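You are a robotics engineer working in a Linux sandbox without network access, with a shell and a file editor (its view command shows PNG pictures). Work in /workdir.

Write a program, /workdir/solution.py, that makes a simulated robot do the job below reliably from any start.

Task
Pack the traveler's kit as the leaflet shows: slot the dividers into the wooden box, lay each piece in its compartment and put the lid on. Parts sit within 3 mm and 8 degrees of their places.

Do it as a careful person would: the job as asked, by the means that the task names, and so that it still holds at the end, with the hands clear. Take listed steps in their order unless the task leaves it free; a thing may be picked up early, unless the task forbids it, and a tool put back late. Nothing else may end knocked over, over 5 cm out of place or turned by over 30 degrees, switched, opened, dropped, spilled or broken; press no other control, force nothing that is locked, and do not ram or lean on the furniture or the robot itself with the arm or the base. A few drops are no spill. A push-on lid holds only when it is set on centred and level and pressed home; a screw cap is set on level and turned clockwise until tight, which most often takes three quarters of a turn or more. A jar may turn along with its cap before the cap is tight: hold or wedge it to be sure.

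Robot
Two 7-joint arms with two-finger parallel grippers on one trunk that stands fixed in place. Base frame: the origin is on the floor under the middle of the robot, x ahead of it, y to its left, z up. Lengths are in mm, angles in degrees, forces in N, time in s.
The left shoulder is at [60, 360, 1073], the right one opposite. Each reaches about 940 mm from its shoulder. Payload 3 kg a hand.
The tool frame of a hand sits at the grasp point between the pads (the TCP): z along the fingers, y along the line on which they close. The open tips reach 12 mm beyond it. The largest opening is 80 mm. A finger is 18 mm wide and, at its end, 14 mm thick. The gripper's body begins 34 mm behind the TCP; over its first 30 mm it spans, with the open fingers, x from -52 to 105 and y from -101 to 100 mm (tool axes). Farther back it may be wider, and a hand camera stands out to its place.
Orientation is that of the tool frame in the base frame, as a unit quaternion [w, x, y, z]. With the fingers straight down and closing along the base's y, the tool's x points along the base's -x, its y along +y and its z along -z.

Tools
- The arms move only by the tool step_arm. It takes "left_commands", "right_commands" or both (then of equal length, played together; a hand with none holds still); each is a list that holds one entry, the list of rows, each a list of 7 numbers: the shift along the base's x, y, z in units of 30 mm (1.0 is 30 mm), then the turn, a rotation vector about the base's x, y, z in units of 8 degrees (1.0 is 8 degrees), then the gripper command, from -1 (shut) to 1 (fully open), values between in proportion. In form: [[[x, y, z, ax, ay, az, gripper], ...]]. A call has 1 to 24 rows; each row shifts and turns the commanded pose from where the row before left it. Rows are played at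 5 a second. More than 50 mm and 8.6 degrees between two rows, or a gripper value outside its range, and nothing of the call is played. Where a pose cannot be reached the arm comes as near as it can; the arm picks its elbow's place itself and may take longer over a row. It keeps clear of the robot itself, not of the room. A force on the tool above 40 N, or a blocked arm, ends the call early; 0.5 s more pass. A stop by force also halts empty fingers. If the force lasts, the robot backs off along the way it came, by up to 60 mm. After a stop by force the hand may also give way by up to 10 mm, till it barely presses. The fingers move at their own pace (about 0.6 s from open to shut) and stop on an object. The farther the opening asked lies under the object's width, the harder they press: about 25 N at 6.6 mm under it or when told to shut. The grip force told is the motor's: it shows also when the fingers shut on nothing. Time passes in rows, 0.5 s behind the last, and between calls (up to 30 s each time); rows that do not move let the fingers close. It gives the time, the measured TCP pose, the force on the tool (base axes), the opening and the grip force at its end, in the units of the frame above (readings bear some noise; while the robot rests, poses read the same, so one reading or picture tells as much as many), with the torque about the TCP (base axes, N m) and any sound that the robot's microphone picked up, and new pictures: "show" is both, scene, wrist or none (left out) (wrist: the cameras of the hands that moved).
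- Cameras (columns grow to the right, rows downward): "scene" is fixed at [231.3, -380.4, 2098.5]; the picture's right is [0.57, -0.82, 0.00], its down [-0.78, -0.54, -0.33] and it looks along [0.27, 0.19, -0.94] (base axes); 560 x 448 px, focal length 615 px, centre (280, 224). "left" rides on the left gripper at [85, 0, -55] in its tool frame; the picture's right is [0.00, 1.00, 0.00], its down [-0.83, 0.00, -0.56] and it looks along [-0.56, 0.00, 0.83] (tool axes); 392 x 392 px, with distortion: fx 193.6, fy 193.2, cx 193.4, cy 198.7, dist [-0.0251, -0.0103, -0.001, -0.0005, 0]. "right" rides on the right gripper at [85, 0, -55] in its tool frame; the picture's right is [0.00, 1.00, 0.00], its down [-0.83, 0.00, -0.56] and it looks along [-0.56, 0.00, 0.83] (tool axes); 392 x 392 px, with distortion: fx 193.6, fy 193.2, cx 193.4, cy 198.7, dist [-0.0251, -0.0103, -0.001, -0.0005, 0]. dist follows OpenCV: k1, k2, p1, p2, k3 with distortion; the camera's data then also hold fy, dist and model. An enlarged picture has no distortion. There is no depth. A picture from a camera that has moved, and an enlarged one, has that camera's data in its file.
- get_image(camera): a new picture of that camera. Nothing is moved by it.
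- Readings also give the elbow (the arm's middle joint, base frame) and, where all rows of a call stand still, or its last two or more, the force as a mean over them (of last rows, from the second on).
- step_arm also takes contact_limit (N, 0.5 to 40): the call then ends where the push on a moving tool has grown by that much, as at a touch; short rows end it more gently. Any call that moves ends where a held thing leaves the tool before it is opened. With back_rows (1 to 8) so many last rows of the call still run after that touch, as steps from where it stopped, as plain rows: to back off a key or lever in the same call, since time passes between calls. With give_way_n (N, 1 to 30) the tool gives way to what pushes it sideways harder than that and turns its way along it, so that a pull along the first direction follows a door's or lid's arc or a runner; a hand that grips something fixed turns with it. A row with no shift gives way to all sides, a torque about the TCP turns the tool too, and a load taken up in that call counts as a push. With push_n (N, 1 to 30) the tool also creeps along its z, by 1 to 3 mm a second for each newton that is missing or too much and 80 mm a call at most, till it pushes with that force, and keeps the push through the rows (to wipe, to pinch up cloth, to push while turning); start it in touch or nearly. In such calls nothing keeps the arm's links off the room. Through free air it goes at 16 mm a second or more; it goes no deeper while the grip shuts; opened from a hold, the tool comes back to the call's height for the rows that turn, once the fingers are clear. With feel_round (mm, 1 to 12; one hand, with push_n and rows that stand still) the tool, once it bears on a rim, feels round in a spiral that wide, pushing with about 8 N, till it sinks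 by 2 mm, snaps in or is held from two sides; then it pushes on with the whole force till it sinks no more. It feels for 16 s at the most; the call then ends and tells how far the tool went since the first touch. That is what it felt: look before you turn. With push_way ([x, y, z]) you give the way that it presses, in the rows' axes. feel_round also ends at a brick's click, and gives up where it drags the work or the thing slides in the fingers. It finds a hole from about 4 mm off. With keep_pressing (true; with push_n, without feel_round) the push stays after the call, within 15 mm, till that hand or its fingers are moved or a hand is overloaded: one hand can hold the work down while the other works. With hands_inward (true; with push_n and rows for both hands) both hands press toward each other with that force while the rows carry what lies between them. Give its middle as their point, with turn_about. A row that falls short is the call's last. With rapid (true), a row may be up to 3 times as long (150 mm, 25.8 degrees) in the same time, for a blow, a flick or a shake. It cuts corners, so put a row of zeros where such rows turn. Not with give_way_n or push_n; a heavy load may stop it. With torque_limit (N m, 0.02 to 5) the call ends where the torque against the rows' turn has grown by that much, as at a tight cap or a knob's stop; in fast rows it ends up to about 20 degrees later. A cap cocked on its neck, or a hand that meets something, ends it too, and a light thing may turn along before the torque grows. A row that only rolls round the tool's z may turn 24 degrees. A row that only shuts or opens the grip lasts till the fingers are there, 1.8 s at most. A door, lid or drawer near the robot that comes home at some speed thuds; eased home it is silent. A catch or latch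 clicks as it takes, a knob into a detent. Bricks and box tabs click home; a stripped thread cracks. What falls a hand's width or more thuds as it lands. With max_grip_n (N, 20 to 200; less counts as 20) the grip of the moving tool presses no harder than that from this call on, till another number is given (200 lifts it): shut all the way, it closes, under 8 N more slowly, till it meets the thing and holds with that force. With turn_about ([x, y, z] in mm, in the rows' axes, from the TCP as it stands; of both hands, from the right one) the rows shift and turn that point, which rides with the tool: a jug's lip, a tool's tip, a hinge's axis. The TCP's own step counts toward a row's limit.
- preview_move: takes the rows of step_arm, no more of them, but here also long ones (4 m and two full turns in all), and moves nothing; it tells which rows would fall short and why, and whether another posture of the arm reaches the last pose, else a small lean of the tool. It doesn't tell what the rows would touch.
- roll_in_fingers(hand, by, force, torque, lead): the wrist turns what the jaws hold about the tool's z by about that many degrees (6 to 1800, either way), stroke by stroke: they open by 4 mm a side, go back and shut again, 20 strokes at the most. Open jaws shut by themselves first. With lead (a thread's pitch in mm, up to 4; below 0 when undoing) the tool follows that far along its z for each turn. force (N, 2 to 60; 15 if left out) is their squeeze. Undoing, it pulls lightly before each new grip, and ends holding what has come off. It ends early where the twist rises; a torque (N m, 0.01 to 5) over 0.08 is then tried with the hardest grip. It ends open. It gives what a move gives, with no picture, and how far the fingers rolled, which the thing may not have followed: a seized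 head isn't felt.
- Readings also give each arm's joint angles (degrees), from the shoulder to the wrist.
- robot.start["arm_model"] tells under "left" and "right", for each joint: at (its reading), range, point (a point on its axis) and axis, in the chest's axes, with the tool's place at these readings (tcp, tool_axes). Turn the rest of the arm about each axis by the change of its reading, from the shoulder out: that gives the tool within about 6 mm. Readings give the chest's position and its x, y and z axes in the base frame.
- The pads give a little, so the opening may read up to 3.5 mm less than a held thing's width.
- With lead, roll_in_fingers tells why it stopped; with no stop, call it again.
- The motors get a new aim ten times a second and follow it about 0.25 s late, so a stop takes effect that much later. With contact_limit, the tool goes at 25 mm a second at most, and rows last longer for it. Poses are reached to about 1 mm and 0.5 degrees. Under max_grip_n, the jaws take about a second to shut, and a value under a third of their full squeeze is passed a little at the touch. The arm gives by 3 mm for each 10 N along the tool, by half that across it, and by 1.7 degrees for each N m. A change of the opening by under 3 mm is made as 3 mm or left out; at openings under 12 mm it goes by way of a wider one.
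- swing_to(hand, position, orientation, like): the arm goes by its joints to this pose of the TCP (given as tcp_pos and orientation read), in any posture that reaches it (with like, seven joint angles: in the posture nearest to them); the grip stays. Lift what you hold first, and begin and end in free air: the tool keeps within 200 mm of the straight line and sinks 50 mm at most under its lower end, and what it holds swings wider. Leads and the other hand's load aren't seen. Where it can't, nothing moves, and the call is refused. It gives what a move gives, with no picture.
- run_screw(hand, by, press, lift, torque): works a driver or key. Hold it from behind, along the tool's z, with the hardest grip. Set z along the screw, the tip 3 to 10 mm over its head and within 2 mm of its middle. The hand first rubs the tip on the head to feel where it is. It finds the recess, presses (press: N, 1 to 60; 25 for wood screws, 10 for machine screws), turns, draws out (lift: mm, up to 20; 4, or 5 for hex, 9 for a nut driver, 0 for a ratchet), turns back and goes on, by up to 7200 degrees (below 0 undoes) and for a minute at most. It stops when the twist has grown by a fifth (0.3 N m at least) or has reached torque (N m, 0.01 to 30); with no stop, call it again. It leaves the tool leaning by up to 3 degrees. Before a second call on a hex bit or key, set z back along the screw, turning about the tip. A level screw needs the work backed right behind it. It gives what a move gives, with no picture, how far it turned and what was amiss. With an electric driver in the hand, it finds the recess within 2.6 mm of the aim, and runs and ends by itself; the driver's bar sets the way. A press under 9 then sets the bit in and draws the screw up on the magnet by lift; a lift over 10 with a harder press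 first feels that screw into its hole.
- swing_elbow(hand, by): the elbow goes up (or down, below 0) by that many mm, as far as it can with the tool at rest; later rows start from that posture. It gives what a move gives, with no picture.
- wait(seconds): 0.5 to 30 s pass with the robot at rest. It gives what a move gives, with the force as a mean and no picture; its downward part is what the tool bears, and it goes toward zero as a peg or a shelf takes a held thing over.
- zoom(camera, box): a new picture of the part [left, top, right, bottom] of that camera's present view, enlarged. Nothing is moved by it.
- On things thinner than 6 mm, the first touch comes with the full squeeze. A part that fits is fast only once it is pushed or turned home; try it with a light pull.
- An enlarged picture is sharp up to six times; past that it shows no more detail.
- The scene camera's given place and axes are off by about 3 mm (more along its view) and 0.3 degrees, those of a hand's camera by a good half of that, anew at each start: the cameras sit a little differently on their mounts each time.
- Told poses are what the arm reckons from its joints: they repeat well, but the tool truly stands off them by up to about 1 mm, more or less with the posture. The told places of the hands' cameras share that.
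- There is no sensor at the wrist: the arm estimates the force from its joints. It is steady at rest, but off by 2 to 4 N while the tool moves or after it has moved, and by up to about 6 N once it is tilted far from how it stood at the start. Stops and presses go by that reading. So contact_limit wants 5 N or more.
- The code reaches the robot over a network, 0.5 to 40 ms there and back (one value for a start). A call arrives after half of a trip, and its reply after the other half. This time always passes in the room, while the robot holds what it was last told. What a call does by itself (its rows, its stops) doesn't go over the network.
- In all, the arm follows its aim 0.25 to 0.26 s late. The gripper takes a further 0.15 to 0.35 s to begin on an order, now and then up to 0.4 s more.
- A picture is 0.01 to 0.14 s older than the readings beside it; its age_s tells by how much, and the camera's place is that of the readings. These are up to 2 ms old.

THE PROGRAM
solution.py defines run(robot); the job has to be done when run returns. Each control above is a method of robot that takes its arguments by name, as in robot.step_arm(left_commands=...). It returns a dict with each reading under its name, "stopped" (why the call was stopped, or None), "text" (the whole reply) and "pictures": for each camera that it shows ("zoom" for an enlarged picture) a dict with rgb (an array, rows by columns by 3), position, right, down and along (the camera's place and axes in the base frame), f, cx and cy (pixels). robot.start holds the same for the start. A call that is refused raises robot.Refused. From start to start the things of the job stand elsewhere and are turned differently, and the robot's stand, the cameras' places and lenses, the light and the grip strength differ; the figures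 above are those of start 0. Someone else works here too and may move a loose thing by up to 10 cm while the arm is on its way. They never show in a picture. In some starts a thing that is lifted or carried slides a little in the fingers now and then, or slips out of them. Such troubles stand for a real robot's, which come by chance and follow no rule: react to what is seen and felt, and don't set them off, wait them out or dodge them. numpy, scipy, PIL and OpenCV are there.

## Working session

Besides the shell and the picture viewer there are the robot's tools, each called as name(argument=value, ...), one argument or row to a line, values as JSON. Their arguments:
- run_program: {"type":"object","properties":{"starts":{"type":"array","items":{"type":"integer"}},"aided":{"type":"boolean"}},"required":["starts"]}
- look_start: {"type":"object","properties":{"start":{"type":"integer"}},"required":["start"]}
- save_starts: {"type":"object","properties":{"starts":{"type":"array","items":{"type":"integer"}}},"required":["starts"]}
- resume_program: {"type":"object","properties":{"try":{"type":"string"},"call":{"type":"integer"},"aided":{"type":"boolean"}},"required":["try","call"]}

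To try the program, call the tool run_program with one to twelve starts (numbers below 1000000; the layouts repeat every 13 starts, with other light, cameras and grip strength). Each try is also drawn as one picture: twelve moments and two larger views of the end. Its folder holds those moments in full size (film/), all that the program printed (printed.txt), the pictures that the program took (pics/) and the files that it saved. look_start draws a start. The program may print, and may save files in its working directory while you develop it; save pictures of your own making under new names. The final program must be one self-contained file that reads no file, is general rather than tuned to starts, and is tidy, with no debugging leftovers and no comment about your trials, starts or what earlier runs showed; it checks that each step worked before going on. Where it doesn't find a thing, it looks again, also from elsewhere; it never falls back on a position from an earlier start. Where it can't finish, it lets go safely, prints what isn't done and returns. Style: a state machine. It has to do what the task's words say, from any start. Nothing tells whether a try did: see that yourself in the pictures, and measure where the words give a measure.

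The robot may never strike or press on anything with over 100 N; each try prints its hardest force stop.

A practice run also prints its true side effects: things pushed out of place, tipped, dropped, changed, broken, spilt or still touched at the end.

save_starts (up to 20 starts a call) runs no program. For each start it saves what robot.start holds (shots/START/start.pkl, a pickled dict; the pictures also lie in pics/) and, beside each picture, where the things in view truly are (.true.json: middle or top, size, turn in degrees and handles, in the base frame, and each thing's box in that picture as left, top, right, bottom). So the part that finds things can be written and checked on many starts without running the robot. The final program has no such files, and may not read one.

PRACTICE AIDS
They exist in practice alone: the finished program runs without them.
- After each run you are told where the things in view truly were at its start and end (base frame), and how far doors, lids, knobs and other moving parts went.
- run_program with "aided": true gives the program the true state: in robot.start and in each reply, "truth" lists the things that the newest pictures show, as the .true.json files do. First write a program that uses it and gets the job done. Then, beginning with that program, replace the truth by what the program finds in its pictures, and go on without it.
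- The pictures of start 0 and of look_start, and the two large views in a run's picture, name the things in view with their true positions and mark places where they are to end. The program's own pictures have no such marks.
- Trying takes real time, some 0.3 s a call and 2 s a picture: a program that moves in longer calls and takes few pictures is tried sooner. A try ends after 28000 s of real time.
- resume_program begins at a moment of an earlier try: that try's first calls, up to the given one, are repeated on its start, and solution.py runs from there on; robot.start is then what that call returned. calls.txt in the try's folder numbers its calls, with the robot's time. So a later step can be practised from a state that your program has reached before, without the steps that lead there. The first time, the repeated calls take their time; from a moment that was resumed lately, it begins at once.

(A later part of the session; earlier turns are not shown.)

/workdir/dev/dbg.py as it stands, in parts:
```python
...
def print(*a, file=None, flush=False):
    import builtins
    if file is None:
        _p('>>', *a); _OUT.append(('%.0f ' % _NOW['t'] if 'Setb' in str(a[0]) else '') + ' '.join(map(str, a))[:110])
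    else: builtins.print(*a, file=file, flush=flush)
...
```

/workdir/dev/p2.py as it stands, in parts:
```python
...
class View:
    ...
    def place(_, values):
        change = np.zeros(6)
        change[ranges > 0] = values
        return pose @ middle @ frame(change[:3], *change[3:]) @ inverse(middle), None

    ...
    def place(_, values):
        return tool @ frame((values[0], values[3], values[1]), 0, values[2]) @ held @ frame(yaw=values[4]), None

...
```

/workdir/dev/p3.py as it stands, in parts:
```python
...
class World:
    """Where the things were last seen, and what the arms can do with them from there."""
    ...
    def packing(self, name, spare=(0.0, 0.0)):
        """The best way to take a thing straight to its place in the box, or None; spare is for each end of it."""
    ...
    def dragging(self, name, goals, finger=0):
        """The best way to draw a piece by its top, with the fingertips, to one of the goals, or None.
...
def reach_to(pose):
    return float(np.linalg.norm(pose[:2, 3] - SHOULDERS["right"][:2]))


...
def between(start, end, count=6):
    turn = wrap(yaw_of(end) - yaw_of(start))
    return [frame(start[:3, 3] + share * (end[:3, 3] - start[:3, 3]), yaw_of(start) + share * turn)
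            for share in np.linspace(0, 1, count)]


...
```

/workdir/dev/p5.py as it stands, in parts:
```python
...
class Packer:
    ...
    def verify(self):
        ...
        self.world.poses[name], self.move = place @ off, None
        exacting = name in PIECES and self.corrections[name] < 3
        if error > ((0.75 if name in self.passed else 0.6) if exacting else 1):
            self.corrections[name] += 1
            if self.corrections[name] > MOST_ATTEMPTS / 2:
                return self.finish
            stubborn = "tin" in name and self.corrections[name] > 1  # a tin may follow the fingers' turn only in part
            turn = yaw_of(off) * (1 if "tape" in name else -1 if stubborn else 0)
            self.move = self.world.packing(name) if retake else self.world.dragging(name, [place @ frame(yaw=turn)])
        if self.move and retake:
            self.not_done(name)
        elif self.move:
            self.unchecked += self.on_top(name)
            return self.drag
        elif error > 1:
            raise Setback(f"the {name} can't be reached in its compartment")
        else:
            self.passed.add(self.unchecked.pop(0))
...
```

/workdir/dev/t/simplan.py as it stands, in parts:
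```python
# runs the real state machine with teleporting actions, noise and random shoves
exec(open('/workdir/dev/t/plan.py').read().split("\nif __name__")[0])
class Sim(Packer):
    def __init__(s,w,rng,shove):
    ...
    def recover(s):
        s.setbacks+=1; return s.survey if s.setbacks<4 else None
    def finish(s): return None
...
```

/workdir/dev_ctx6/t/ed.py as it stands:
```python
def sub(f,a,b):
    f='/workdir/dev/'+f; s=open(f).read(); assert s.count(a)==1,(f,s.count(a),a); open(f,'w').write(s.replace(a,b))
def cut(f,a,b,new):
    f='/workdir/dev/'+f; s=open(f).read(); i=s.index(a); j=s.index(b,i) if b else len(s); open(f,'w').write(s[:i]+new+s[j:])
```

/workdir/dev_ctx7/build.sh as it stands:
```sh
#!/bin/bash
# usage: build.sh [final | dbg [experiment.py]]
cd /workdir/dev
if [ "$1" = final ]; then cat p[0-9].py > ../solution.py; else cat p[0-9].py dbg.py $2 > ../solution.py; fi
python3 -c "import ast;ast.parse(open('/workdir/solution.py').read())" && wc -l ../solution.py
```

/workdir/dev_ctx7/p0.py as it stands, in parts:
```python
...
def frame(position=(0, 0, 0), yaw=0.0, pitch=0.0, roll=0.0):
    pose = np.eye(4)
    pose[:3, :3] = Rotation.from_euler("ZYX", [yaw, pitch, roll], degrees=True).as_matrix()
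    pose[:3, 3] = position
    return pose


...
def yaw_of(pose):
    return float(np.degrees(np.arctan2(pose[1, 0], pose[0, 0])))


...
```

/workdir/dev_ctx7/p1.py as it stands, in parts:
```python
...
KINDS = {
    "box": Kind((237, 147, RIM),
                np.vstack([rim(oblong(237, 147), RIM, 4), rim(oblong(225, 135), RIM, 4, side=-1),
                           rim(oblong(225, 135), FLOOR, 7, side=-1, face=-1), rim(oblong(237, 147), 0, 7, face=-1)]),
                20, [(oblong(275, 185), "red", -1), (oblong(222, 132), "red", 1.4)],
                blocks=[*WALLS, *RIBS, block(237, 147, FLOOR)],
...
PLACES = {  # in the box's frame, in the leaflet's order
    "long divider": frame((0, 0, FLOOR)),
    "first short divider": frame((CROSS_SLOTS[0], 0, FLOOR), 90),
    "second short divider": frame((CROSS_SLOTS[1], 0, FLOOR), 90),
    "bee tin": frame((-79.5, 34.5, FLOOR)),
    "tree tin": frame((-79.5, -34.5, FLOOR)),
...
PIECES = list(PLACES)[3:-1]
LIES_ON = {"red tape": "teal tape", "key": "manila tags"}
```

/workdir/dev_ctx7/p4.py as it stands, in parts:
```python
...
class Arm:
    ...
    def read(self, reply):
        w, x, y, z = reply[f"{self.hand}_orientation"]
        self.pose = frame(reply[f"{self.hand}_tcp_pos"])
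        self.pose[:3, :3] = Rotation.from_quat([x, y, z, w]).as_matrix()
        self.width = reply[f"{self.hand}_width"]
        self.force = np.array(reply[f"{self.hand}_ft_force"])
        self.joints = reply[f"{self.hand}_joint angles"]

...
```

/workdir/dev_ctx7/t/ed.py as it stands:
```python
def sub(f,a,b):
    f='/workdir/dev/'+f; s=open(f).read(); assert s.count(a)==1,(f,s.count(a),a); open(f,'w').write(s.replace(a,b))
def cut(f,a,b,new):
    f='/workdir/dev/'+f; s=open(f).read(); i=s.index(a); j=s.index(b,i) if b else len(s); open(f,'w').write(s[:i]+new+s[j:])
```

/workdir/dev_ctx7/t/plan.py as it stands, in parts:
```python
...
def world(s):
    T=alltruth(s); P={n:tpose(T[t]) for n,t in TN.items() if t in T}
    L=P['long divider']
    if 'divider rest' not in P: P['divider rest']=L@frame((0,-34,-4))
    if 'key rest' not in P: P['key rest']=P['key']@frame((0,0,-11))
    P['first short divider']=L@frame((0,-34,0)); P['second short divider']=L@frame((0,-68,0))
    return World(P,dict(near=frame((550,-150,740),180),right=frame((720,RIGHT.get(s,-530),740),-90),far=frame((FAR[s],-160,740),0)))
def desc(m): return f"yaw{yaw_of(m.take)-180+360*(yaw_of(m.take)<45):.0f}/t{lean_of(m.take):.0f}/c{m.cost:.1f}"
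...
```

View /workdir/view/a.png

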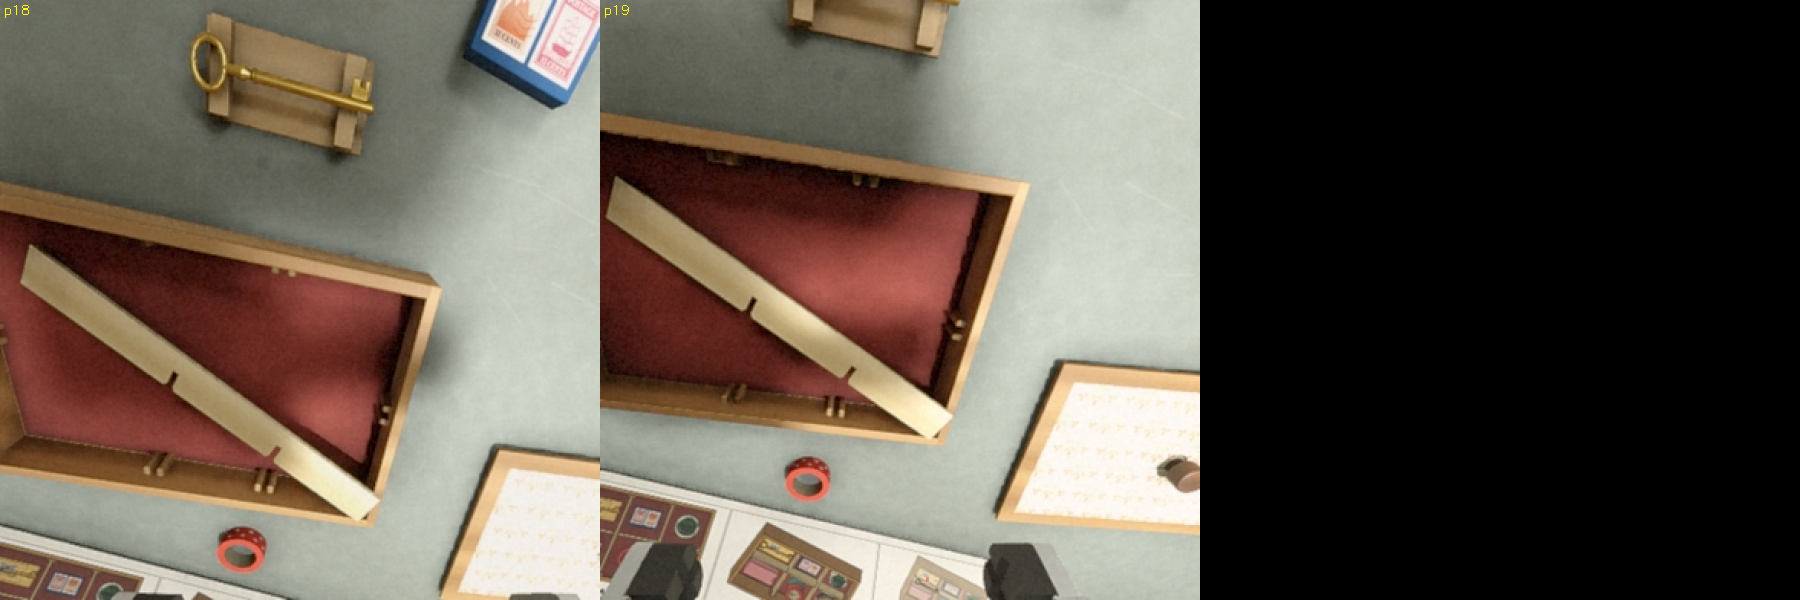

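```bash
cd /workdir && cat > dev/t/dragmc.py <<'EOF'
exec(open('/workdir/dev/t/plan.py').read().split("\nif __name__")[0])
rng=np.random.default_rng(1); bad=Counter(); N=Counter()
boxes=[(753,-138,-85),(768,-171,-59),(737,-142,-81),(739,-222,-91),(766,-127,-74),(750,-150,-93)]
w0=world(3)
for bx in boxes:
    box=frame((bx[0],bx[1],740),bx[2])
    for name in PIECES:
        if name in LIES_ON: continue
        for k in range(4):
            full=k%2
            names=list(PLACES)[:-1] if full else list(PLACES)[:list(PLACES).index(name)+1]
            w=World({'box':box,**{n:box@PLACES[n] for n in names}},w0.borders)
            L,W=KINDS[name].size[:2]; cx={-79.5:66,-10.5:66,69:87}[PLACES[name][0,3]]
            mx,my=(cx-L)/2-1,(66-W)/2-1
            off=frame((rng.uniform(-mx,mx),rng.uniform(-my,my),0),rng.uniform(-12,12))
            w.poses[name]=w.place(name)@off
            m=w.dragging(name,[w.place(name)]); N[name]+=1
            if not m: bad[name]+=1; print(bx,name,off[:2,3].round(1),round(yaw_of(off)),full,flush=True)
print(bad,N)
EOF
sed -i 's/s.setbacks+=1; return s.survey if s.setbacks<4/s.setbacks+=1; return s.survey if s.setbacks<4/' dev/t/simplan.py
(OMP_NUM_THREADS=1 timeout 560 python3 dev/t/dragmc.py > /tmp/drag.txt 2>&1 &) ; OMP_NUM_THREADS=1 timeout 560 python3 dev/t/simplan.py 'range(0,52)' > /tmp/sim.txt 2>&1; cat /tmp/drag.txt; grep -c ok /tmp/sim.txt; grep -v " ok " /tmp/sim.txt | cut -c1-250; grep '!!' /tmp/sim.txt | cut -c1-200; head -13 /tmp/sim.txt | cut -c1-150
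```

```text
(753, -138, -85) bee tin [-11.3   6.1] 1 1
(753, -138, -85) teal tape [-6.5 -9.8] 11 1
(753, -138, -85) teal tape [8.  3.3] 10 1
(768, -171, -59) bee tin [7.8 9.3] 4 0
(768, -171, -59) teal tape [6.5 4.5] -2 1
(768, -171, -59) teal tape [-4.6  1.3] -7 1
(737, -142, -81) bee tin [ 8.3 -9. ] 6 1
(737, -142, -81) teal tape [-4.1  4.1] -3 1
(737, -142, -81) teal tape [-0.2 13.7] -5 1
(739, -222, -91) bee tin [-11.2  -7.5] 4 0
(739, -222, -91) teal tape [ 2.9 -6.9] -6 1
(739, -222, -91) teal tape [4.4 3.1] -11 1
(766, -127, -74) bee tin [-11.4 -10.4] 11 1
(766, -127, -74) teal tape [13.   4.3] 2 1
(766, -127, -74) teal tape [-10.5  14. ] -12 1
(750, -150, -93) bee tin [ 7.5 10.2] 4 1
(750, -150, -93) teal tape [ 3.3 -7.2] -10 1
(750, -150, -93) teal tape [14.1 -2.7] -5 1
Counter({'teal tape': 12, 'bee tin': 6}) Counter({'bee tin': 24, 'tree tin': 24, 'teal tape': 24, 'stamp box': 24, 'pink tickets': 24, 'manila tags': 24})
52
1 1 ok 17s slide; stage bee  t18; !!no way to the teal tape was found; slide; PULL teal t35; stage teal t30; stage stam t0
27 1 ok 20s slide; stage bee  t18; !!no way to the teal tape was found; slide; PULL teal t40; stage teal t24; stage stam t0; SHOVE pink ->[ 689. -475.]; stage pink t0
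40 1 ok 18s slide; stage bee  t18; !!no way to the teal tape was found; slide; PULL teal t35; stage teal t24; stage stam t0; SHOVE manil->[ 815. -435.]
0 0 ok 5s slide; stage mani t0
1 1 ok 17s slide; stage bee  t18; !!no way to the teal tape was found; slide; PULL teal t35; stage teal t30; stage stam t0
2 2 ok 4s stage bee  t0; slide; stage tree t0
3 3 ok 5s slide; stage bee  t27; stage teal t36
4 4 ok 2s stage bee  t15; stage stam t0
5 5 ok 1s stage bee  t15; stage tree t0; stage stam t18
6 6 ok 6s slide; stage bee  t15; stage red  t33
7 7 ok 5s slide; stage bee  t0; stage teal t12; PULL red  t30
8 8 ok 5s slide; stage bee  t0; stage stam t0; stage mani t33; stage red  t6
9 9 ok 4s slide; stage bee  t36; PULL mani t25; stage mani t0
10 10 ok 6s stage stam t0; slide; stage bee  t21; stage mani t6
11 11 ok 4s slide; stage tree t0; stage mani t15; stage key t0
12 12 ok 5s slide; stage bee  t18; stage red  t33
```

```bash
cd /workdir && cat > /tmp/d2.py <<'EOF'
exec(open('/workdir/dev/t/plan.py').read().split("\nif __name__")[0])
w0=world(3)
C=[((753,-138,-85),(-11.3,6.1,1)),((768,-171,-59),(7.8,9.3,4)),((737,-142,-81),(8.3,-9,6)),((739,-222,-91),(-11.2,-7.5,4)),((766,-127,-74),(-11.4,-10.4,11)),((750,-150,-93),(7.5,10.2,4))]
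name='bee tin'
for bx,o in C:
    box=frame((bx[0],bx[1],740),bx[2]); names=list(PLACES)[:4]
    w=World({'box':box,**{n:box@PLACES[n] for n in names}},w0.borders)
    w.poses[name]=w.place(name)@frame((*o[:2],0),o[2])
    g=w.place(name); half=between(w.poses[name],g,3)[1]
    r=[w.dragging(name,[g]),w.dragging(name,[half]),w.dragging(name,[g],1),w.dragging(name,[g],-1)]
    print(bx,o,round(reach_to(w.poses[name])),[None if m is None else desc(m) for m in r])
EOF
python3 /tmp/d2.py
```

```text
(753, -138, -85) (-11.3, 6.1, 1) 791 [None, 'yaw51/t0/c3.4', 'yaw6/t0/c0.0', 'yaw36/t0/c0.0']
(768, -171, -59) (7.8, 9.3, 4) 759 [None, 'yaw65/t0/c2.4', 'yaw170/t0/c0.0', 'yaw5/t0/c0.0']
(737, -142, -81) (8.3, -9, 6) 750 [None, 'yaw30/t10/c3.2', 'yaw15/t0/c0.0', 'yaw15/t0/c0.0']
(739, -222, -91) (-11.2, -7.5, 4) 743 [None, 'yaw48/t0/c3.1', 'yaw78/t0/c0.0', 'yaw-27/t0/c0.0']
(766, -127, -74) (-11.4, -10.4, 11) 776 [None, 'yaw72/t0/c3.1', 'yaw27/t0/c0.0', 'yaw42/t0/c0.0']
(750, -150, -93) (7.5, 10.2, 4) 790 [None, 'yaw136/t0/c3.1', 'yaw1/t0/c0.0', 'yaw91/t0/c0.0']
```

```bash
cd /workdir && cat > /tmp/e.py <<'EOF'
exec(open('/workdir/dev/t/ed.py').read())
sub('p5.py', '''            self.move = self.world.packing(name) if retake else self.world.dragging(name, [place @ frame(yaw=turn)])
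''', '''            goals = between(place @ frame(yaw=turn), place @ off, 3)[:2]  # all the way, or else half of it
            self.move = self.world.packing(name) if retake else self.world.dragging(name, goals)
''')
EOF
python3 /tmp/e.py; dev/build.sh dbg
```

```text
2113 ../solution.py
```

run_program(
  starts=[60,61,62,63,64,65,66,67],
  aided=true,
)

```text
start 60: the program ran to its end; ended at 827 s after 685 calls; force stops 0; side effects: none; picture: runs/031_start60/film.png
truly, at the start (base frame, mm): keepsake box middle [813.0, -147.0, 760.0], turned -80.0 degrees; long divider middle [665.0, 130.0, 755.0], turned -90.0 degrees; short divider middle [597.0, 129.0, 755.0], turned -90.0 degrees; short divider middle [631.0, 129.0, 755.0], turned -90.0 degrees; bee seal tin middle [715.0, -478.0, 748.0], turned -172.0 degrees; tree seal tin middle [795.0, -369.0, 748.0], turned 5.0 degrees; teal washi tape middle [791.0, -434.0, 747.0], turned -143.0 degrees; postage stamp box middle [655.0, -57.0, 748.0], turned 104.0 degrees; pink ticket bundle middle [605.0, -291.0, 748.0], turned -173.0 degrees; manila tag bundle middle [930.0, -338.0, 747.0], turned 133.0 degrees; red washi tape middle [855.0, -444.0, 747.0], turned 23.0 degrees; little brass key middle [618.0, -169.0, 753.0], turned -98.0 degrees; keepsake box lid middle [805.0, 127.0, 756.0], turned -94.0 degrees; divider rest middle [631.0, 129.0, 746.0], turned -90.0 degrees; key rest middle [617.0, -168.0, 745.0], turned -98.0 degrees; teal box inner wall middle [735.0, 327.0, 741.0], turned to -0.0 degrees (shut 90.0, open 0.0)
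truly, at the end (base frame, mm): keepsake box middle [762.0, -135.0, 760.0], turned -84.0 degrees; long divider middle [762.0, -135.0, 756.0], turned -84.0 degrees; short divider middle [765.0, -159.0, 756.0], turned -174.0 degrees; short divider middle [758.0, -91.0, 756.0], turned -174.0 degrees; tree seal tin middle [719.0, -60.0, 753.0], turned -85.0 degrees; postage stamp box middle [727.0, -127.0, 753.0], turned -84.0 degrees; pink ticket bundle middle [804.0, -200.0, 753.0], turned -84.0 degrees; manila tag bundle middle [735.0, -207.0, 752.0], turned -84.0 degrees; red washi tape middle [795.0, -121.0, 767.0], turned -62.0 degrees; little brass key middle [736.0, -208.0, 762.0], turned -85.0 degrees; keepsake box lid middle [763.0, -135.0, 790.0], turned -84.0 degrees; key rest middle [617.0, -168.0, 745.0], turned -98.0 degrees; teal box left front ear middle [607.0, 387.0, 741.0], turned to -0.0 degrees (shut 90.0, open 0.0); teal box left side middle [606.0, 489.0, 741.0], turned to 0.0 degrees (shut 90.0, open 0.0); teal box left back ear middle [607.0, 590.0, 741.0], turned to 0.0 degrees (shut 90.0, open 0.0); teal box front wall middle [735.0, 387.0, 741.0], turned to -0.0 degrees (shut 90.0, open 0.0)
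truly, parts that move: teal box inner wall turns from 90 (shut) to 0 (open) degrees: -0 at the start, -0 to -0 on the way, -0 at the end; teal box left front ear turns from 90 (shut) to 0 (open) degrees: -0 at the start, -0 to -0 on the way, -0 at the end; teal box left side turns from 90 (shut) to 0 (open) degrees: 0 at the start, 0 to 0 on the way, 0 at the end; teal box left back ear turns from 90 (shut) to 0 (open) degrees: 0 at the start, 0 to 0 on the way, 0 at the end; teal box wall top turns from 90 (shut) to 0 (open) degrees: -0 at the start, -0 to -0 on the way, -0 at the end; teal box front wall turns from 90 (shut) to 0 (open) degrees: -0 at the start, -0 to -0 on the way, -0 at the end
380 Setback: the held thing slipped out of the fingers.
435 Setback: the held thing slipped out of the fingers.
pics 140 cpu 29

start 61: the program ran to its end; ended at 830 s after 650 calls; force stops 0; side effects: none; picture: runs/031_start61/film.png
truly, at the start (base frame, mm): keepsake box middle [778.0, -140.0, 760.0], turned 78.0 degrees; long divider middle [670.0, 150.0, 755.0], turned -97.0 degrees; short divider middle [602.0, 159.0, 755.0], turned -97.0 degrees; short divider middle [636.0, 155.0, 755.0], turned -97.0 degrees; bee seal tin middle [915.0, -200.0, 748.0], turned 169.0 degrees; tree seal tin middle [600.0, -487.0, 748.0], turned 44.0 degrees; teal washi tape middle [673.0, -336.0, 747.0], turned -7.0 degrees; postage stamp box middle [802.0, -320.0, 748.0], turned 177.0 degrees; pink ticket bundle middle [592.0, -380.0, 748.0], turned 179.0 degrees; manila tag bundle middle [900.0, -484.0, 747.0], turned -163.0 degrees; red washi tape middle [711.0, -440.0, 747.0], turned 116.0 degrees; little brass key middle [587.0, -82.0, 753.0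], turned -78.0 degrees; keepsake box lid middle [805.0, 138.0, 756.0], turned -91.0 degrees; divider rest middle [636.0, 155.0, 746.0], turned -97.0 degrees; key rest middle [586.0, -81.0, 745.0], turned -78.0 degrees; teal box inner wall middle [735.0, 327.0, 741.0], turned to -0.0 degrees (shut 90.0, open 0.0)
truly, at the end (base frame, mm): keepsake box middle [749.0, -122.0, 760.0], turned 98.0 degrees; long divider middle [749.0, -122.0, 756.0], turned 98.0 degrees; short divider middle [755.0, -166.0, 756.0], turned -172.0 degrees; short divider middle [746.0, -98.0, 756.0], turned -172.0 degrees; bee seal tin middle [726.0, -205.0, 753.0], turned 97.0 degrees; teal washi tape middle [716.0, -136.0, 752.0], turned 92.0 degrees; postage stamp box middle [785.0, -128.0, 753.0], turned 98.0 degrees; manila tag bundle middle [774.0, -49.0, 752.0], turned 98.0 degrees; little brass key middle [772.0, -48.0, 762.0], turned 98.0 degrees; keepsake box lid middle [749.0, -122.0, 790.0], turned -82.0 degrees; teal box left front ear middle [607.0, 387.0, 741.0], turned to -0.0 degrees (shut 90.0, open 0.0); teal box left side middle [606.0, 489.0, 741.0], turned to 0.0 degrees (shut 90.0, open 0.0); teal box left back ear middle [607.0, 590.0, 741.0], turned to 0.0 degrees (shut 90.0, open 0.0); key rest middle [586.0, -81.0, 745.0], turned -78.0 degrees; teal box front wall middle [735.0, 387.0, 741.0], turned to -0.0 degrees (shut 90.0, open 0.0); teal box middle [735.0, 489.0, 741.0], turned 0.0 degrees
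truly, parts that move: teal box inner wall turns from 90 (shut) to 0 (open) degrees: -0 at the start, -0 to -0 on the way, -0 at the end; teal box left front ear turns from 90 (shut) to 0 (open) degrees: -0 at the start, -0 to -0 on the way, -0 at the end; teal box left side turns from 90 (shut) to 0 (open) degrees: 0 at the start, 0 to 0 on the way, 0 at the end; teal box left back ear turns from 90 (shut) to 0 (open) degrees: 0 at the start, 0 to 0 on the way, 0 at the end; teal box wall top turns from 90 (shut) to 0 (open) degrees: -0 at the start, -0 to -0 on the way, -0 at the end; teal box front wall turns from 90 (shut) to 0 (open) degrees: -0 at the start, -0 to -0 on the way, -0 at the end
325 bee  [-0.7 -1.9] 0
397 Setback: the fingers found no teal tape.
pics 134 cpu 26

start 62: the program ran to its end; ended at 836 s after 683 calls; force stops 0; side effects: none; picture: runs/031_start62/film.png
truly, at the start (base frame, mm): keepsake box middle [822.0, -175.0, 760.0], turned -94.0 degrees; long divider middle [681.0, 100.0, 755.0], turned -98.0 degrees; short divider middle [613.0, 109.0, 755.0], turned -98.0 degrees; short divider middle [647.0, 104.0, 755.0], turned -98.0 degrees; bee seal tin middle [896.0, -469.0, 748.0], turned 110.0 degrees; tree seal tin middle [586.0, -432.0, 748.0], turned -15.0 degrees; teal washi tape middle [693.0, -348.0, 747.0], turned 130.0 degrees; postage stamp box middle [684.0, -201.0, 748.0], turned -83.0 degrees; pink ticket bundle middle [707.0, -427.0, 748.0], turned 46.0 degrees; manila tag bundle middle [858.0, -379.0, 747.0], turned 159.0 degrees; red washi tape middle [698.0, -513.0, 747.0], turned 148.0 degrees; little brass key middle [594.0, -101.0, 753.0], turned -77.0 degrees; keepsake box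 lid middle [826.0, 84.0, 756.0], turned -89.0 degrees; divider rest middle [647.0, 104.0, 746.0], turned -98.0 degrees; teal box inner wall middle [735.0, 277.0, 741.0], turned to -0.0 degrees (shut 90.0, open 0.0); teal box wall top middle [735.0, 307.0, 741.0], turned to -0.0 degrees (shut 90.0, open 0.0)
truly, at the end (base frame, mm): keepsake box middle [712.0, -166.0, 760.0], turned -94.0 degrees; long divider middle [712.0, -165.0, 756.0], turned -94.0 degrees; short divider middle [715.0, -120.0, 756.0], turned 176.0 degrees; short divider middle [711.0, -189.0, 756.0], turned 177.0 degrees; postage stamp box middle [679.0, -153.0, 753.0], turned -94.0 degrees; manila tag bundle middle [674.0, -233.0, 752.0], turned -93.0 degrees; little brass key middle [675.0, -233.0, 762.0], turned -94.0 degrees; keepsake box lid middle [713.0, -165.0, 790.0], turned -94.0 degrees; teal box left side middle [606.0, 439.0, 741.0], turned to 0.0 degrees (shut 90.0, open 0.0); teal box left front ear middle [607.0, 337.0, 741.0], turned to -0.0 degrees (shut 90.0, open 0.0); teal box left back ear middle [607.0, 540.0, 741.0], turned to 0.0 degrees (shut 90.0, open 0.0); key rest middle [593.0, -100.0, 745.0], turned -77.0 degrees; teal box left lid wing middle [616.0, 643.0, 741.0], turned to 0.0 degrees (shut 90.0, open 0.0); teal box middle [735.0, 439.0, 741.0], turned 0.0 degrees; teal box front wall middle [735.0, 337.0, 741.0], turned to -0.0 degrees (shut 90.0, open 0.0); teal box back wall middle [735.0, 541.0, 741.0], turned to -0.0 degrees (shut 90.0, open 0.0)
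truly, parts that move: teal box inner wall turns from 90 (shut) to 0 (open) degrees: -0 at the start, -0 to -0 on the way, -0 at the end; teal box wall top turns from 90 (shut) to 0 (open) degrees: -0 at the start, -0 to -0 on the way, -0 at the end; teal box left side turns from 90 (shut) to 0 (open) degrees: 0 at the start, 0 to 0 on the way, 0 at the end; teal box left front ear turns from 90 (shut) to 0 (open) degrees: -0 at the start, -0 to -0 on the way, -0 at the end; teal box left back ear turns from 90 (shut) to 0 (open) degrees: 0 at the start, 0 to 0 on the way, 0 at the end; teal box left lid wing turns from 90 (shut) to 0 (open) degrees: 0 at the start, 0 to 0 on the way, 0 at the end; teal box front wall turns from 90 (shut) to 0 (open) degrees: -0 at the start, -0 to -0 on the way, -0 at the end; teal box back wall turns from 90 (shut) to 0 (open) degrees: -0 at the start, -0 to -0 on the way, -0 at the end
369 Setback: the tree tin has moved in the fingers.
588 Setback: the held thing slipped out of the fingers.
pics 139 cpu 29

start 63: the program ran to its end; ended at 939 s after 754 calls; force stops 0; side effects: none; picture: runs/031_start63/film.png
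truly, at the start (base frame, mm): keepsake box middle [800.0, -153.0, 760.0], turned 43.0 degrees; long divider middle [637.0, 121.0, 755.0], turned -89.0 degrees; short divider middle [569.0, 120.0, 755.0], turned -89.0 degrees; short divider middle [603.0, 120.0, 755.0], turned -89.0 degrees; bee seal tin middle [570.0, -193.0, 748.0], turned -122.0 degrees; tree seal tin middle [805.0, -473.0, 748.0], turned 10.0 degrees; teal washi tape middle [684.0, -462.0, 747.0], turned -25.0 degrees; postage stamp box middle [651.0, -357.0, 748.0], turned 68.0 degrees; pink ticket bundle middle [609.0, -70.0, 748.0], turned 13.0 degrees; manila tag bundle middle [883.0, -423.0, 747.0], turned 5.0 degrees; red washi tape middle [842.0, -347.0, 747.0], turned -36.0 degrees; little brass key middle [631.0, -161.0, 753.0], turned -90.0 degrees; keepsake box lid middle [810.0, 127.0, 756.0], turned -96.0 degrees; divider rest middle [603.0, 120.0, 746.0], turned -89.0 degrees; key rest middle [630.0, -160.0, 745.0], turned -90.0 degrees; teal box inner wall middle [735.0, 327.0, 741.0], turned to -0.0 degrees (shut 90.0, open 0.0)
truly, at the end (base frame, mm): keepsake box middle [762.0, -144.0, 760.0], turned 89.0 degrees; long divider middle [762.0, -144.0, 756.0], turned 89.0 degrees; short divider middle [763.0, -120.0, 756.0], turned 179.0 degrees; short divider middle [761.0, -189.0, 756.0], turned 179.0 degrees; bee seal tin middle [725.0, -222.0, 753.0], turned 89.0 degrees; tree seal tin middle [795.0, -224.0, 753.0], turned 89.0 degrees; postage stamp box middle [796.0, -155.0, 753.0], turned 89.0 degrees; pink ticket bundle middle [729.0, -74.0, 753.0], turned 89.0 degrees; manila tag bundle middle [798.0, -76.0, 752.0], turned 89.0 degrees; red washi tape middle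 [727.0, -153.0, 767.0], turned 128.0 degrees; little brass key middle [797.0, -75.0, 762.0], turned 89.0 degrees; keepsake box lid middle [762.0, -144.0, 790.0], turned -91.0 degrees; teal box left front ear middle [607.0, 387.0, 741.0], turned to -0.0 degrees (shut 90.0, open 0.0); teal box left side middle [606.0, 489.0, 741.0], turned to 0.0 degrees (shut 90.0, open 0.0); key rest middle [630.0, -160.0, 745.0], turned -90.0 degrees; teal box left back ear middle [607.0, 590.0, 741.0], turned to 0.0 degrees (shut 90.0, open 0.0)
truly, parts that move: teal box inner wall turns from 90 (shut) to 0 (open) degrees: -0 at the start, -0 to -0 on the way, -0 at the end; teal box left front ear turns from 90 (shut) to 0 (open) degrees: -0 at the start, -0 to -0 on the way, -0 at the end; teal box left side turns from 90 (shut) to 0 (open) degrees: 0 at the start, 0 to 0 on the way, 0 at the end; teal box left back ear turns from 90 (shut) to 0 (open) degrees: 0 at the start, 0 to 0 on the way, 0 at the end; teal box wall top turns from 90 (shut) to 0 (open) degrees: -0 at the start, -0 to -0 on the way, -0 at the end
211 Setback: the held thing slipped out of the fingers.
321 Setback: the bee tin has moved in the fingers.
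856 Setback: the held thing slipped out of the fingers.
pics 147 cpu 32

start 64: the program ran to its end; ended at 767 s after 640 calls; force stops 0; side effects: none; picture: runs/031_start64/film.png
truly, at the start (base frame, mm): keepsake box middle [775.0, -137.0, 760.0], turned -86.0 degrees; long divider middle [689.0, 146.0, 755.0], turned -77.0 degrees; short divider middle [623.0, 131.0, 755.0], turned -77.0 degrees; short divider middle [656.0, 139.0, 755.0], turned -77.0 degrees; bee seal tin middle [892.0, -321.0, 748.0], turned 44.0 degrees; tree seal tin middle [646.0, -256.0, 748.0], turned -50.0 degrees; teal washi tape middle [608.0, -353.0, 747.0], turned 137.0 degrees; postage stamp box middle [620.0, -162.0, 748.0], turned -90.0 degrees; pink ticket bundle middle [692.0, -425.0, 748.0], turned 68.0 degrees; manila tag bundle middle [794.0, -384.0, 747.0], turned -18.0 degrees; red washi tape middle [908.0, -162.0, 747.0], turned -176.0 degrees; little brass key middle [610.0, -80.0, 753.0], turned -112.0 degrees; keepsake box lid middle [825.0, 146.0, 756.0], turned -87.0 degrees; divider rest middle [656.0, 139.0, 746.0], turned -77.0 degrees; teal box inner wall middle [735.0, 327.0, 741.0], turned to -0.0 degrees (shut 90.0, open 0.0); teal box wall top middle [735.0, 357.0, 741.0], turned to -0.0 degrees (shut 90.0, open 0.0)
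truly, at the end (base frame, mm): keepsake box middle [743.0, -116.0, 760.0], turned -86.0 degrees; long divider middle [743.0, -116.0, 756.0], turned -86.0 degrees; short divider middle [745.0, -140.0, 756.0], turned -176.0 degrees; short divider middle [740.0, -72.0, 756.0], turned -176.0 degrees; bee seal tin middle [772.0, -34.0, 753.0], turned -85.0 degrees; tree seal tin middle [702.0, -40.0, 753.0], turned -87.0 degrees; postage stamp box middle [708.0, -108.0, 753.0], turned -86.0 degrees; manila tag bundle middle [713.0, -188.0, 752.0], turned -86.0 degrees; red washi tape middle [777.0, -103.0, 767.0], turned 96.0 degrees; little brass key middle [714.0, -188.0, 762.0], turned -87.0 degrees; keepsake box lid middle [744.0, -117.0, 790.0], turned -86.0 degrees; teal box left front ear middle [607.0, 387.0, 741.0], turned to -0.0 degrees (shut 90.0, open 0.0); teal box left side middle [606.0, 489.0, 741.0], turned to 0.0 degrees (shut 90.0, open 0.0); teal box left back ear middle [607.0, 590.0, 741.0], turned to 0.0 degrees (shut 90.0, open 0.0); key rest middle [610.0, -79.0, 745.0], turned -112.0 degrees; teal box front wall middle [735.0, 387.0, 741.0], turned to -0.0 degrees (shut 90.0, open 0.0)
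truly, parts that move: teal box inner wall turns from 90 (shut) to 0 (open) degrees: -0 at the start, -0 to -0 on the way, -0 at the end; teal box wall top turns from 90 (shut) to 0 (open) degrees: -0 at the start, -0 to -0 on the way, -0 at the end; teal box left front ear turns from 90 (shut) to 0 (open) degrees: -0 at the start, -0 to -0 on the way, -0 at the end; teal box left side turns from 90 (shut) to 0 (open) degrees: 0 at the start, 0 to 0 on the way, 0 at the end; teal box left back ear turns from 90 (shut) to 0 (open) degrees: 0 at the start, 0 to 0 on the way, 0 at the end; teal box front wall turns from 90 (shut) to 0 (open) degrees: -0 at the start, -0 to -0 on the way, -0 at the end
260 Setback: the held thing slipped out of the fingers.
pics 137 cpu 29

start 65: the program ran to its end; ended at 832 s after 669 calls; force stops 0; side effects: none; picture: runs/031_start65/film.png
truly, at the start (base frame, mm): keepsake box middle [772.0, -143.0, 760.0], turned -89.0 degrees; long divider middle [668.0, 153.0, 755.0], turned -99.0 degrees; short divider middle [601.0, 164.0, 755.0], turned -99.0 degrees; short divider middle [634.0, 158.0, 755.0], turned -99.0 degrees; bee seal tin middle [771.0, -343.0, 748.0], turned 51.0 degrees; tree seal tin middle [694.0, -400.0, 748.0], turned 107.0 degrees; teal washi tape middle [836.0, -382.0, 747.0], turned -91.0 degrees; postage stamp box middle [629.0, -236.0, 748.0], turned -45.0 degrees; pink ticket bundle middle [592.0, -390.0, 748.0], turned 144.0 degrees; manila tag bundle middle [644.0, -482.0, 747.0], turned 40.0 degrees; red washi tape middle [806.0, -471.0, 747.0], turned -8.0 degrees; little brass key middle [615.0, -28.0, 753.0], turned -84.0 degrees; keepsake box lid middle [825.0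, 128.0, 756.0], turned -89.0 degrees; divider rest middle [634.0, 158.0, 746.0], turned -99.0 degrees; key rest middle [613.0, -27.0, 745.0], turned -84.0 degrees; teal box left front ear middle [607.0, 387.0, 741.0], turned to -0.0 degrees (shut 90.0, open 0.0)
truly, at the end (base frame, mm): keepsake box middle [739.0, -123.0, 760.0], turned -89.0 degrees; long divider middle [739.0, -123.0, 756.0], turned -89.0 degrees; short divider middle [739.0, -146.0, 756.0], turned -179.0 degrees; short divider middle [738.0, -78.0, 756.0], turned -179.0 degrees; bee seal tin middle [772.0, -43.0, 753.0], turned -88.0 degrees; teal washi tape middle [773.0, -111.0, 752.0], turned -179.0 degrees; postage stamp box middle [704.0, -113.0, 753.0], turned -89.0 degrees; little brass key middle [707.0, -193.0, 762.0], turned -89.0 degrees; keepsake box lid middle [739.0, -123.0, 790.0], turned -89.0 degrees; teal box left front ear middle [607.0, 387.0, 741.0], turned to -0.0 degrees (shut 90.0, open 0.0); teal box left side middle [606.0, 489.0, 741.0], turned to 0.0 degrees (shut 90.0, open 0.0); teal box left back ear middle [607.0, 590.0, 741.0], turned to 0.0 degrees (shut 90.0, open 0.0); teal box front wall middle [735.0, 387.0, 741.0], turned to -0.0 degrees (shut 90.0, open 0.0); teal box middle [735.0, 489.0, 741.0], turned 0.0 degrees; key rest middle [613.0, -27.0, 745.0], turned -84.0 degrees; teal box wall top middle [735.0, 357.0, 741.0], turned to -0.0 degrees (shut 90.0, open 0.0)
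truly, parts that move: teal box left front ear turns from 90 (shut) to 0 (open) degrees: -0 at the start, -0 to -0 on the way, -0 at the end; teal box left side turns from 90 (shut) to 0 (open) degrees: 0 at the start, 0 to 0 on the way, 0 at the end; teal box left back ear turns from 90 (shut) to 0 (open) degrees: 0 at the start, 0 to 0 on the way, 0 at the end; teal box inner wall turns from 90 (shut) to 0 (open) degrees: -0 at the start, -0 to -0 on the way, -0 at the end; teal box wall top turns from 90 (shut) to 0 (open) degrees: -0 at the start, -0 to -0 on the way, -0 at the end; teal box front wall turns from 90 (shut) to 0 (open) degrees: -0 at the start, -0 to -0 on the way, -0 at the end
257 Setback: the held thing slipped out of the fingers.
630 Setback: the held thing slipped out of the fingers.
pics 140 cpu 29

start 66: the program ran to its end; ended at 992 s after 780 calls; force stops 0; side effects: none; picture: runs/031_start66/film.png
truly, at the start (base frame, mm): keepsake box middle [795.0, -131.0, 760.0], turned -92.0 degrees; long divider middle [671.0, 136.0, 755.0], turned -79.0 degrees; short divider middle [605.0, 123.0, 755.0], turned -79.0 degrees; short divider middle [638.0, 130.0, 755.0], turned -79.0 degrees; bee seal tin middle [896.0, -335.0, 748.0], turned 111.0 degrees; tree seal tin middle [833.0, -459.0, 748.0], turned 161.0 degrees; teal washi tape middle [913.0, -122.0, 747.0], turned 162.0 degrees; postage stamp box middle [613.0, -37.0, 748.0], turned -133.0 degrees; pink ticket bundle middle [627.0, -424.0, 748.0], turned 36.0 degrees; manila tag bundle middle [781.0, -364.0, 747.0], turned -44.0 degrees; red washi tape middle [600.0, -257.0, 747.0], turned -128.0 degrees; little brass key middle [671.0, -240.0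, 753.0], turned -73.0 degrees; keepsake box lid middle [824.0, 148.0, 756.0], turned -105.0 degrees; key rest middle [670.0, -239.0, 745.0], turned -73.0 degrees; divider rest middle [638.0, 130.0, 746.0], turned -79.0 degrees; teal box inner wall middle [735.0, 327.0, 741.0], turned to -0.0 degrees (shut 90.0, open 0.0)
truly, at the end (base frame, mm): keepsake box middle [722.0, -176.0, 760.0], turned -59.0 degrees; long divider middle [721.0, -176.0, 756.0], turned -59.0 degrees; short divider middle [734.0, -196.0, 756.0], turned -149.0 degrees; short divider middle [698.0, -138.0, 756.0], turned -149.0 degrees; bee seal tin middle [711.0, -90.0, 753.0], turned -58.0 degrees; tree seal tin middle [650.0, -125.0, 753.0], turned -60.0 degrees; teal washi tape middle [745.0, -149.0, 752.0], turned 110.0 degrees; postage stamp box middle [686.0, -184.0, 753.0], turned -59.0 degrees; pink ticket bundle middle [786.0, -217.0, 753.0], turned -59.0 degrees; manila tag bundle middle [728.0, -254.0, 752.0], turned -59.0 degrees; red washi tape middle [745.0, -149.0, 767.0], turned 174.0 degrees; little brass key middle [655.0, -244.0, 753.0], turned -68.0 degrees; keepsake box lid middle [824.0, 148.0, 756.0], turned -105.0 degrees; key rest middle [652.0, -244.0, 745.0], turned -68.0 degrees; teal box left front ear middle [607.0, 387.0, 741.0], turned to -0.0 degrees (shut 90.0, open 0.0); teal box left side middle [606.0, 489.0, 741.0], turned to 0.0 degrees (shut 90.0, open 0.0)
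truly, parts that move: teal box inner wall turns from 90 (shut) to 0 (open) degrees: -0 at the start, -0 to -0 on the way, -0 at the end; teal box left front ear turns from 90 (shut) to 0 (open) degrees: -0 at the start, -0 to -0 on the way, -0 at the end; teal box left side turns from 90 (shut) to 0 (open) degrees: 0 at the start, 0 to 0 on the way, 0 at the end; teal box wall top turns from 90 (shut) to 0 (open) degrees: -0 at the start, -0 to -0 on the way, -0 at the end; teal box left back ear turns from 90 (shut) to 0 (open) degrees: 0 at the start, 0 to 0 on the way, 0 at the end
314 Setback: the tree tin is not where it was.
415 tree [-1.   2.5] -1
539 Setback: the box is not where it was.
806 Setback: no way to the key was found.
836 Setback: the key is not where it was.
879 Setback: the fingers met something on their way down to the key.
915 Setback: no way to the key was found.
987 Setback: no way to the key was found.
Not done: key, lid
pics 151 cpu 64

start 67: the program ran to its end; ended at 763 s after 631 calls; force stops 0; side effects: none; picture: runs/031_start67/film.png
truly, at the start (base frame, mm): keepsake box middle [824.0, -139.0, 760.0], turned -89.0 degrees; long divider middle [657.0, 49.0, 755.0], turned -89.0 degrees; short divider middle [589.0, 48.0, 755.0], turned -89.0 degrees; short divider middle [623.0, 49.0, 755.0], turned -89.0 degrees; bee seal tin middle [709.0, -136.0, 748.0], turned -69.0 degrees; tree seal tin middle [594.0, -492.0, 748.0], turned -32.0 degrees; teal washi tape middle [810.0, -453.0, 747.0], turned 35.0 degrees; postage stamp box middle [596.0, -247.0, 748.0], turned 171.0 degrees; pink ticket bundle middle [643.0, -368.0, 748.0], turned -115.0 degrees; manila tag bundle middle [781.0, -342.0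, 747.0], turned -58.0 degrees; red washi tape middle [852.0, -318.0, 747.0], turned -6.0 degrees; little brass key middle [587.0, -153.0, 753.0], turned -98.0 degrees; keepsake box lid middle [786.0, 132.0, 756.0], turned -102.0 degrees; key rest middle [586.0, -152.0, 745.0], turned -98.0 degrees; divider rest middle [623.0, 49.0, 746.0], turned -89.0 degrees
truly, at the end (base frame, mm): keepsake box middle [745.0, -138.0, 760.0], turned -89.0 degrees; long divider middle [745.0, -138.0, 756.0], turned -89.0 degrees; short divider middle [745.0, -162.0, 756.0], turned -179.0 degrees; short divider middle [744.0, -94.0, 756.0], turned -179.0 degrees; bee seal tin middle [778.0, -58.0, 753.0], turned -89.0 degrees; tree seal tin middle [708.0, -60.0, 753.0], turned -89.0 degrees; teal washi tape middle [779.0, -128.0, 752.0], turned -129.0 degrees; postage stamp box middle [710.0, -129.0, 753.0], turned -89.0 degrees; pink ticket bundle middle [781.0, -207.0, 753.0], turned -89.0 degrees; manila tag bundle middle [712.0, -209.0, 752.0], turned -88.0 degrees; little brass key middle [713.0, -210.0, 762.0], turned -89.0 degrees; keepsake box lid middle [746.0, -139.0, 790.0], turned -89.0 degrees; key rest middle [586.0, -152.0, 745.0], turned -98.0 degrees; teal box left front ear middle [607.0, 387.0, 741.0], turned to -0.0 degrees (shut 90.0, open 0.0); teal box left side middle [606.0, 489.0, 741.0], turned to 0.0 degrees (shut 90.0, open 0.0); teal box left back ear middle [607.0, 590.0, 741.0], turned to 0.0 degrees (shut 90.0, open 0.0)
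truly, parts that move: teal box left front ear turns from 90 (shut) to 0 (open) degrees: -0 at the start, -0 to -0 on the way, -0 at the end; teal box left side turns from 90 (shut) to 0 (open) degrees: 0 at the start, 0 to 0 on the way, 0 at the end; teal box left back ear turns from 90 (shut) to 0 (open) degrees: 0 at the start, 0 to 0 on the way, 0 at the end; teal box inner wall turns from 90 (shut) to 0 (open) degrees: -0 at the start, -0 to -0 on the way, -0 at the end; teal box wall top turns from 90 (shut) to 0 (open) degrees: -0 at the start, -0 to -0 on the way, -0 at the end
279 Setback: the fingers found no bee tin.
pics 137 cpu 28
```

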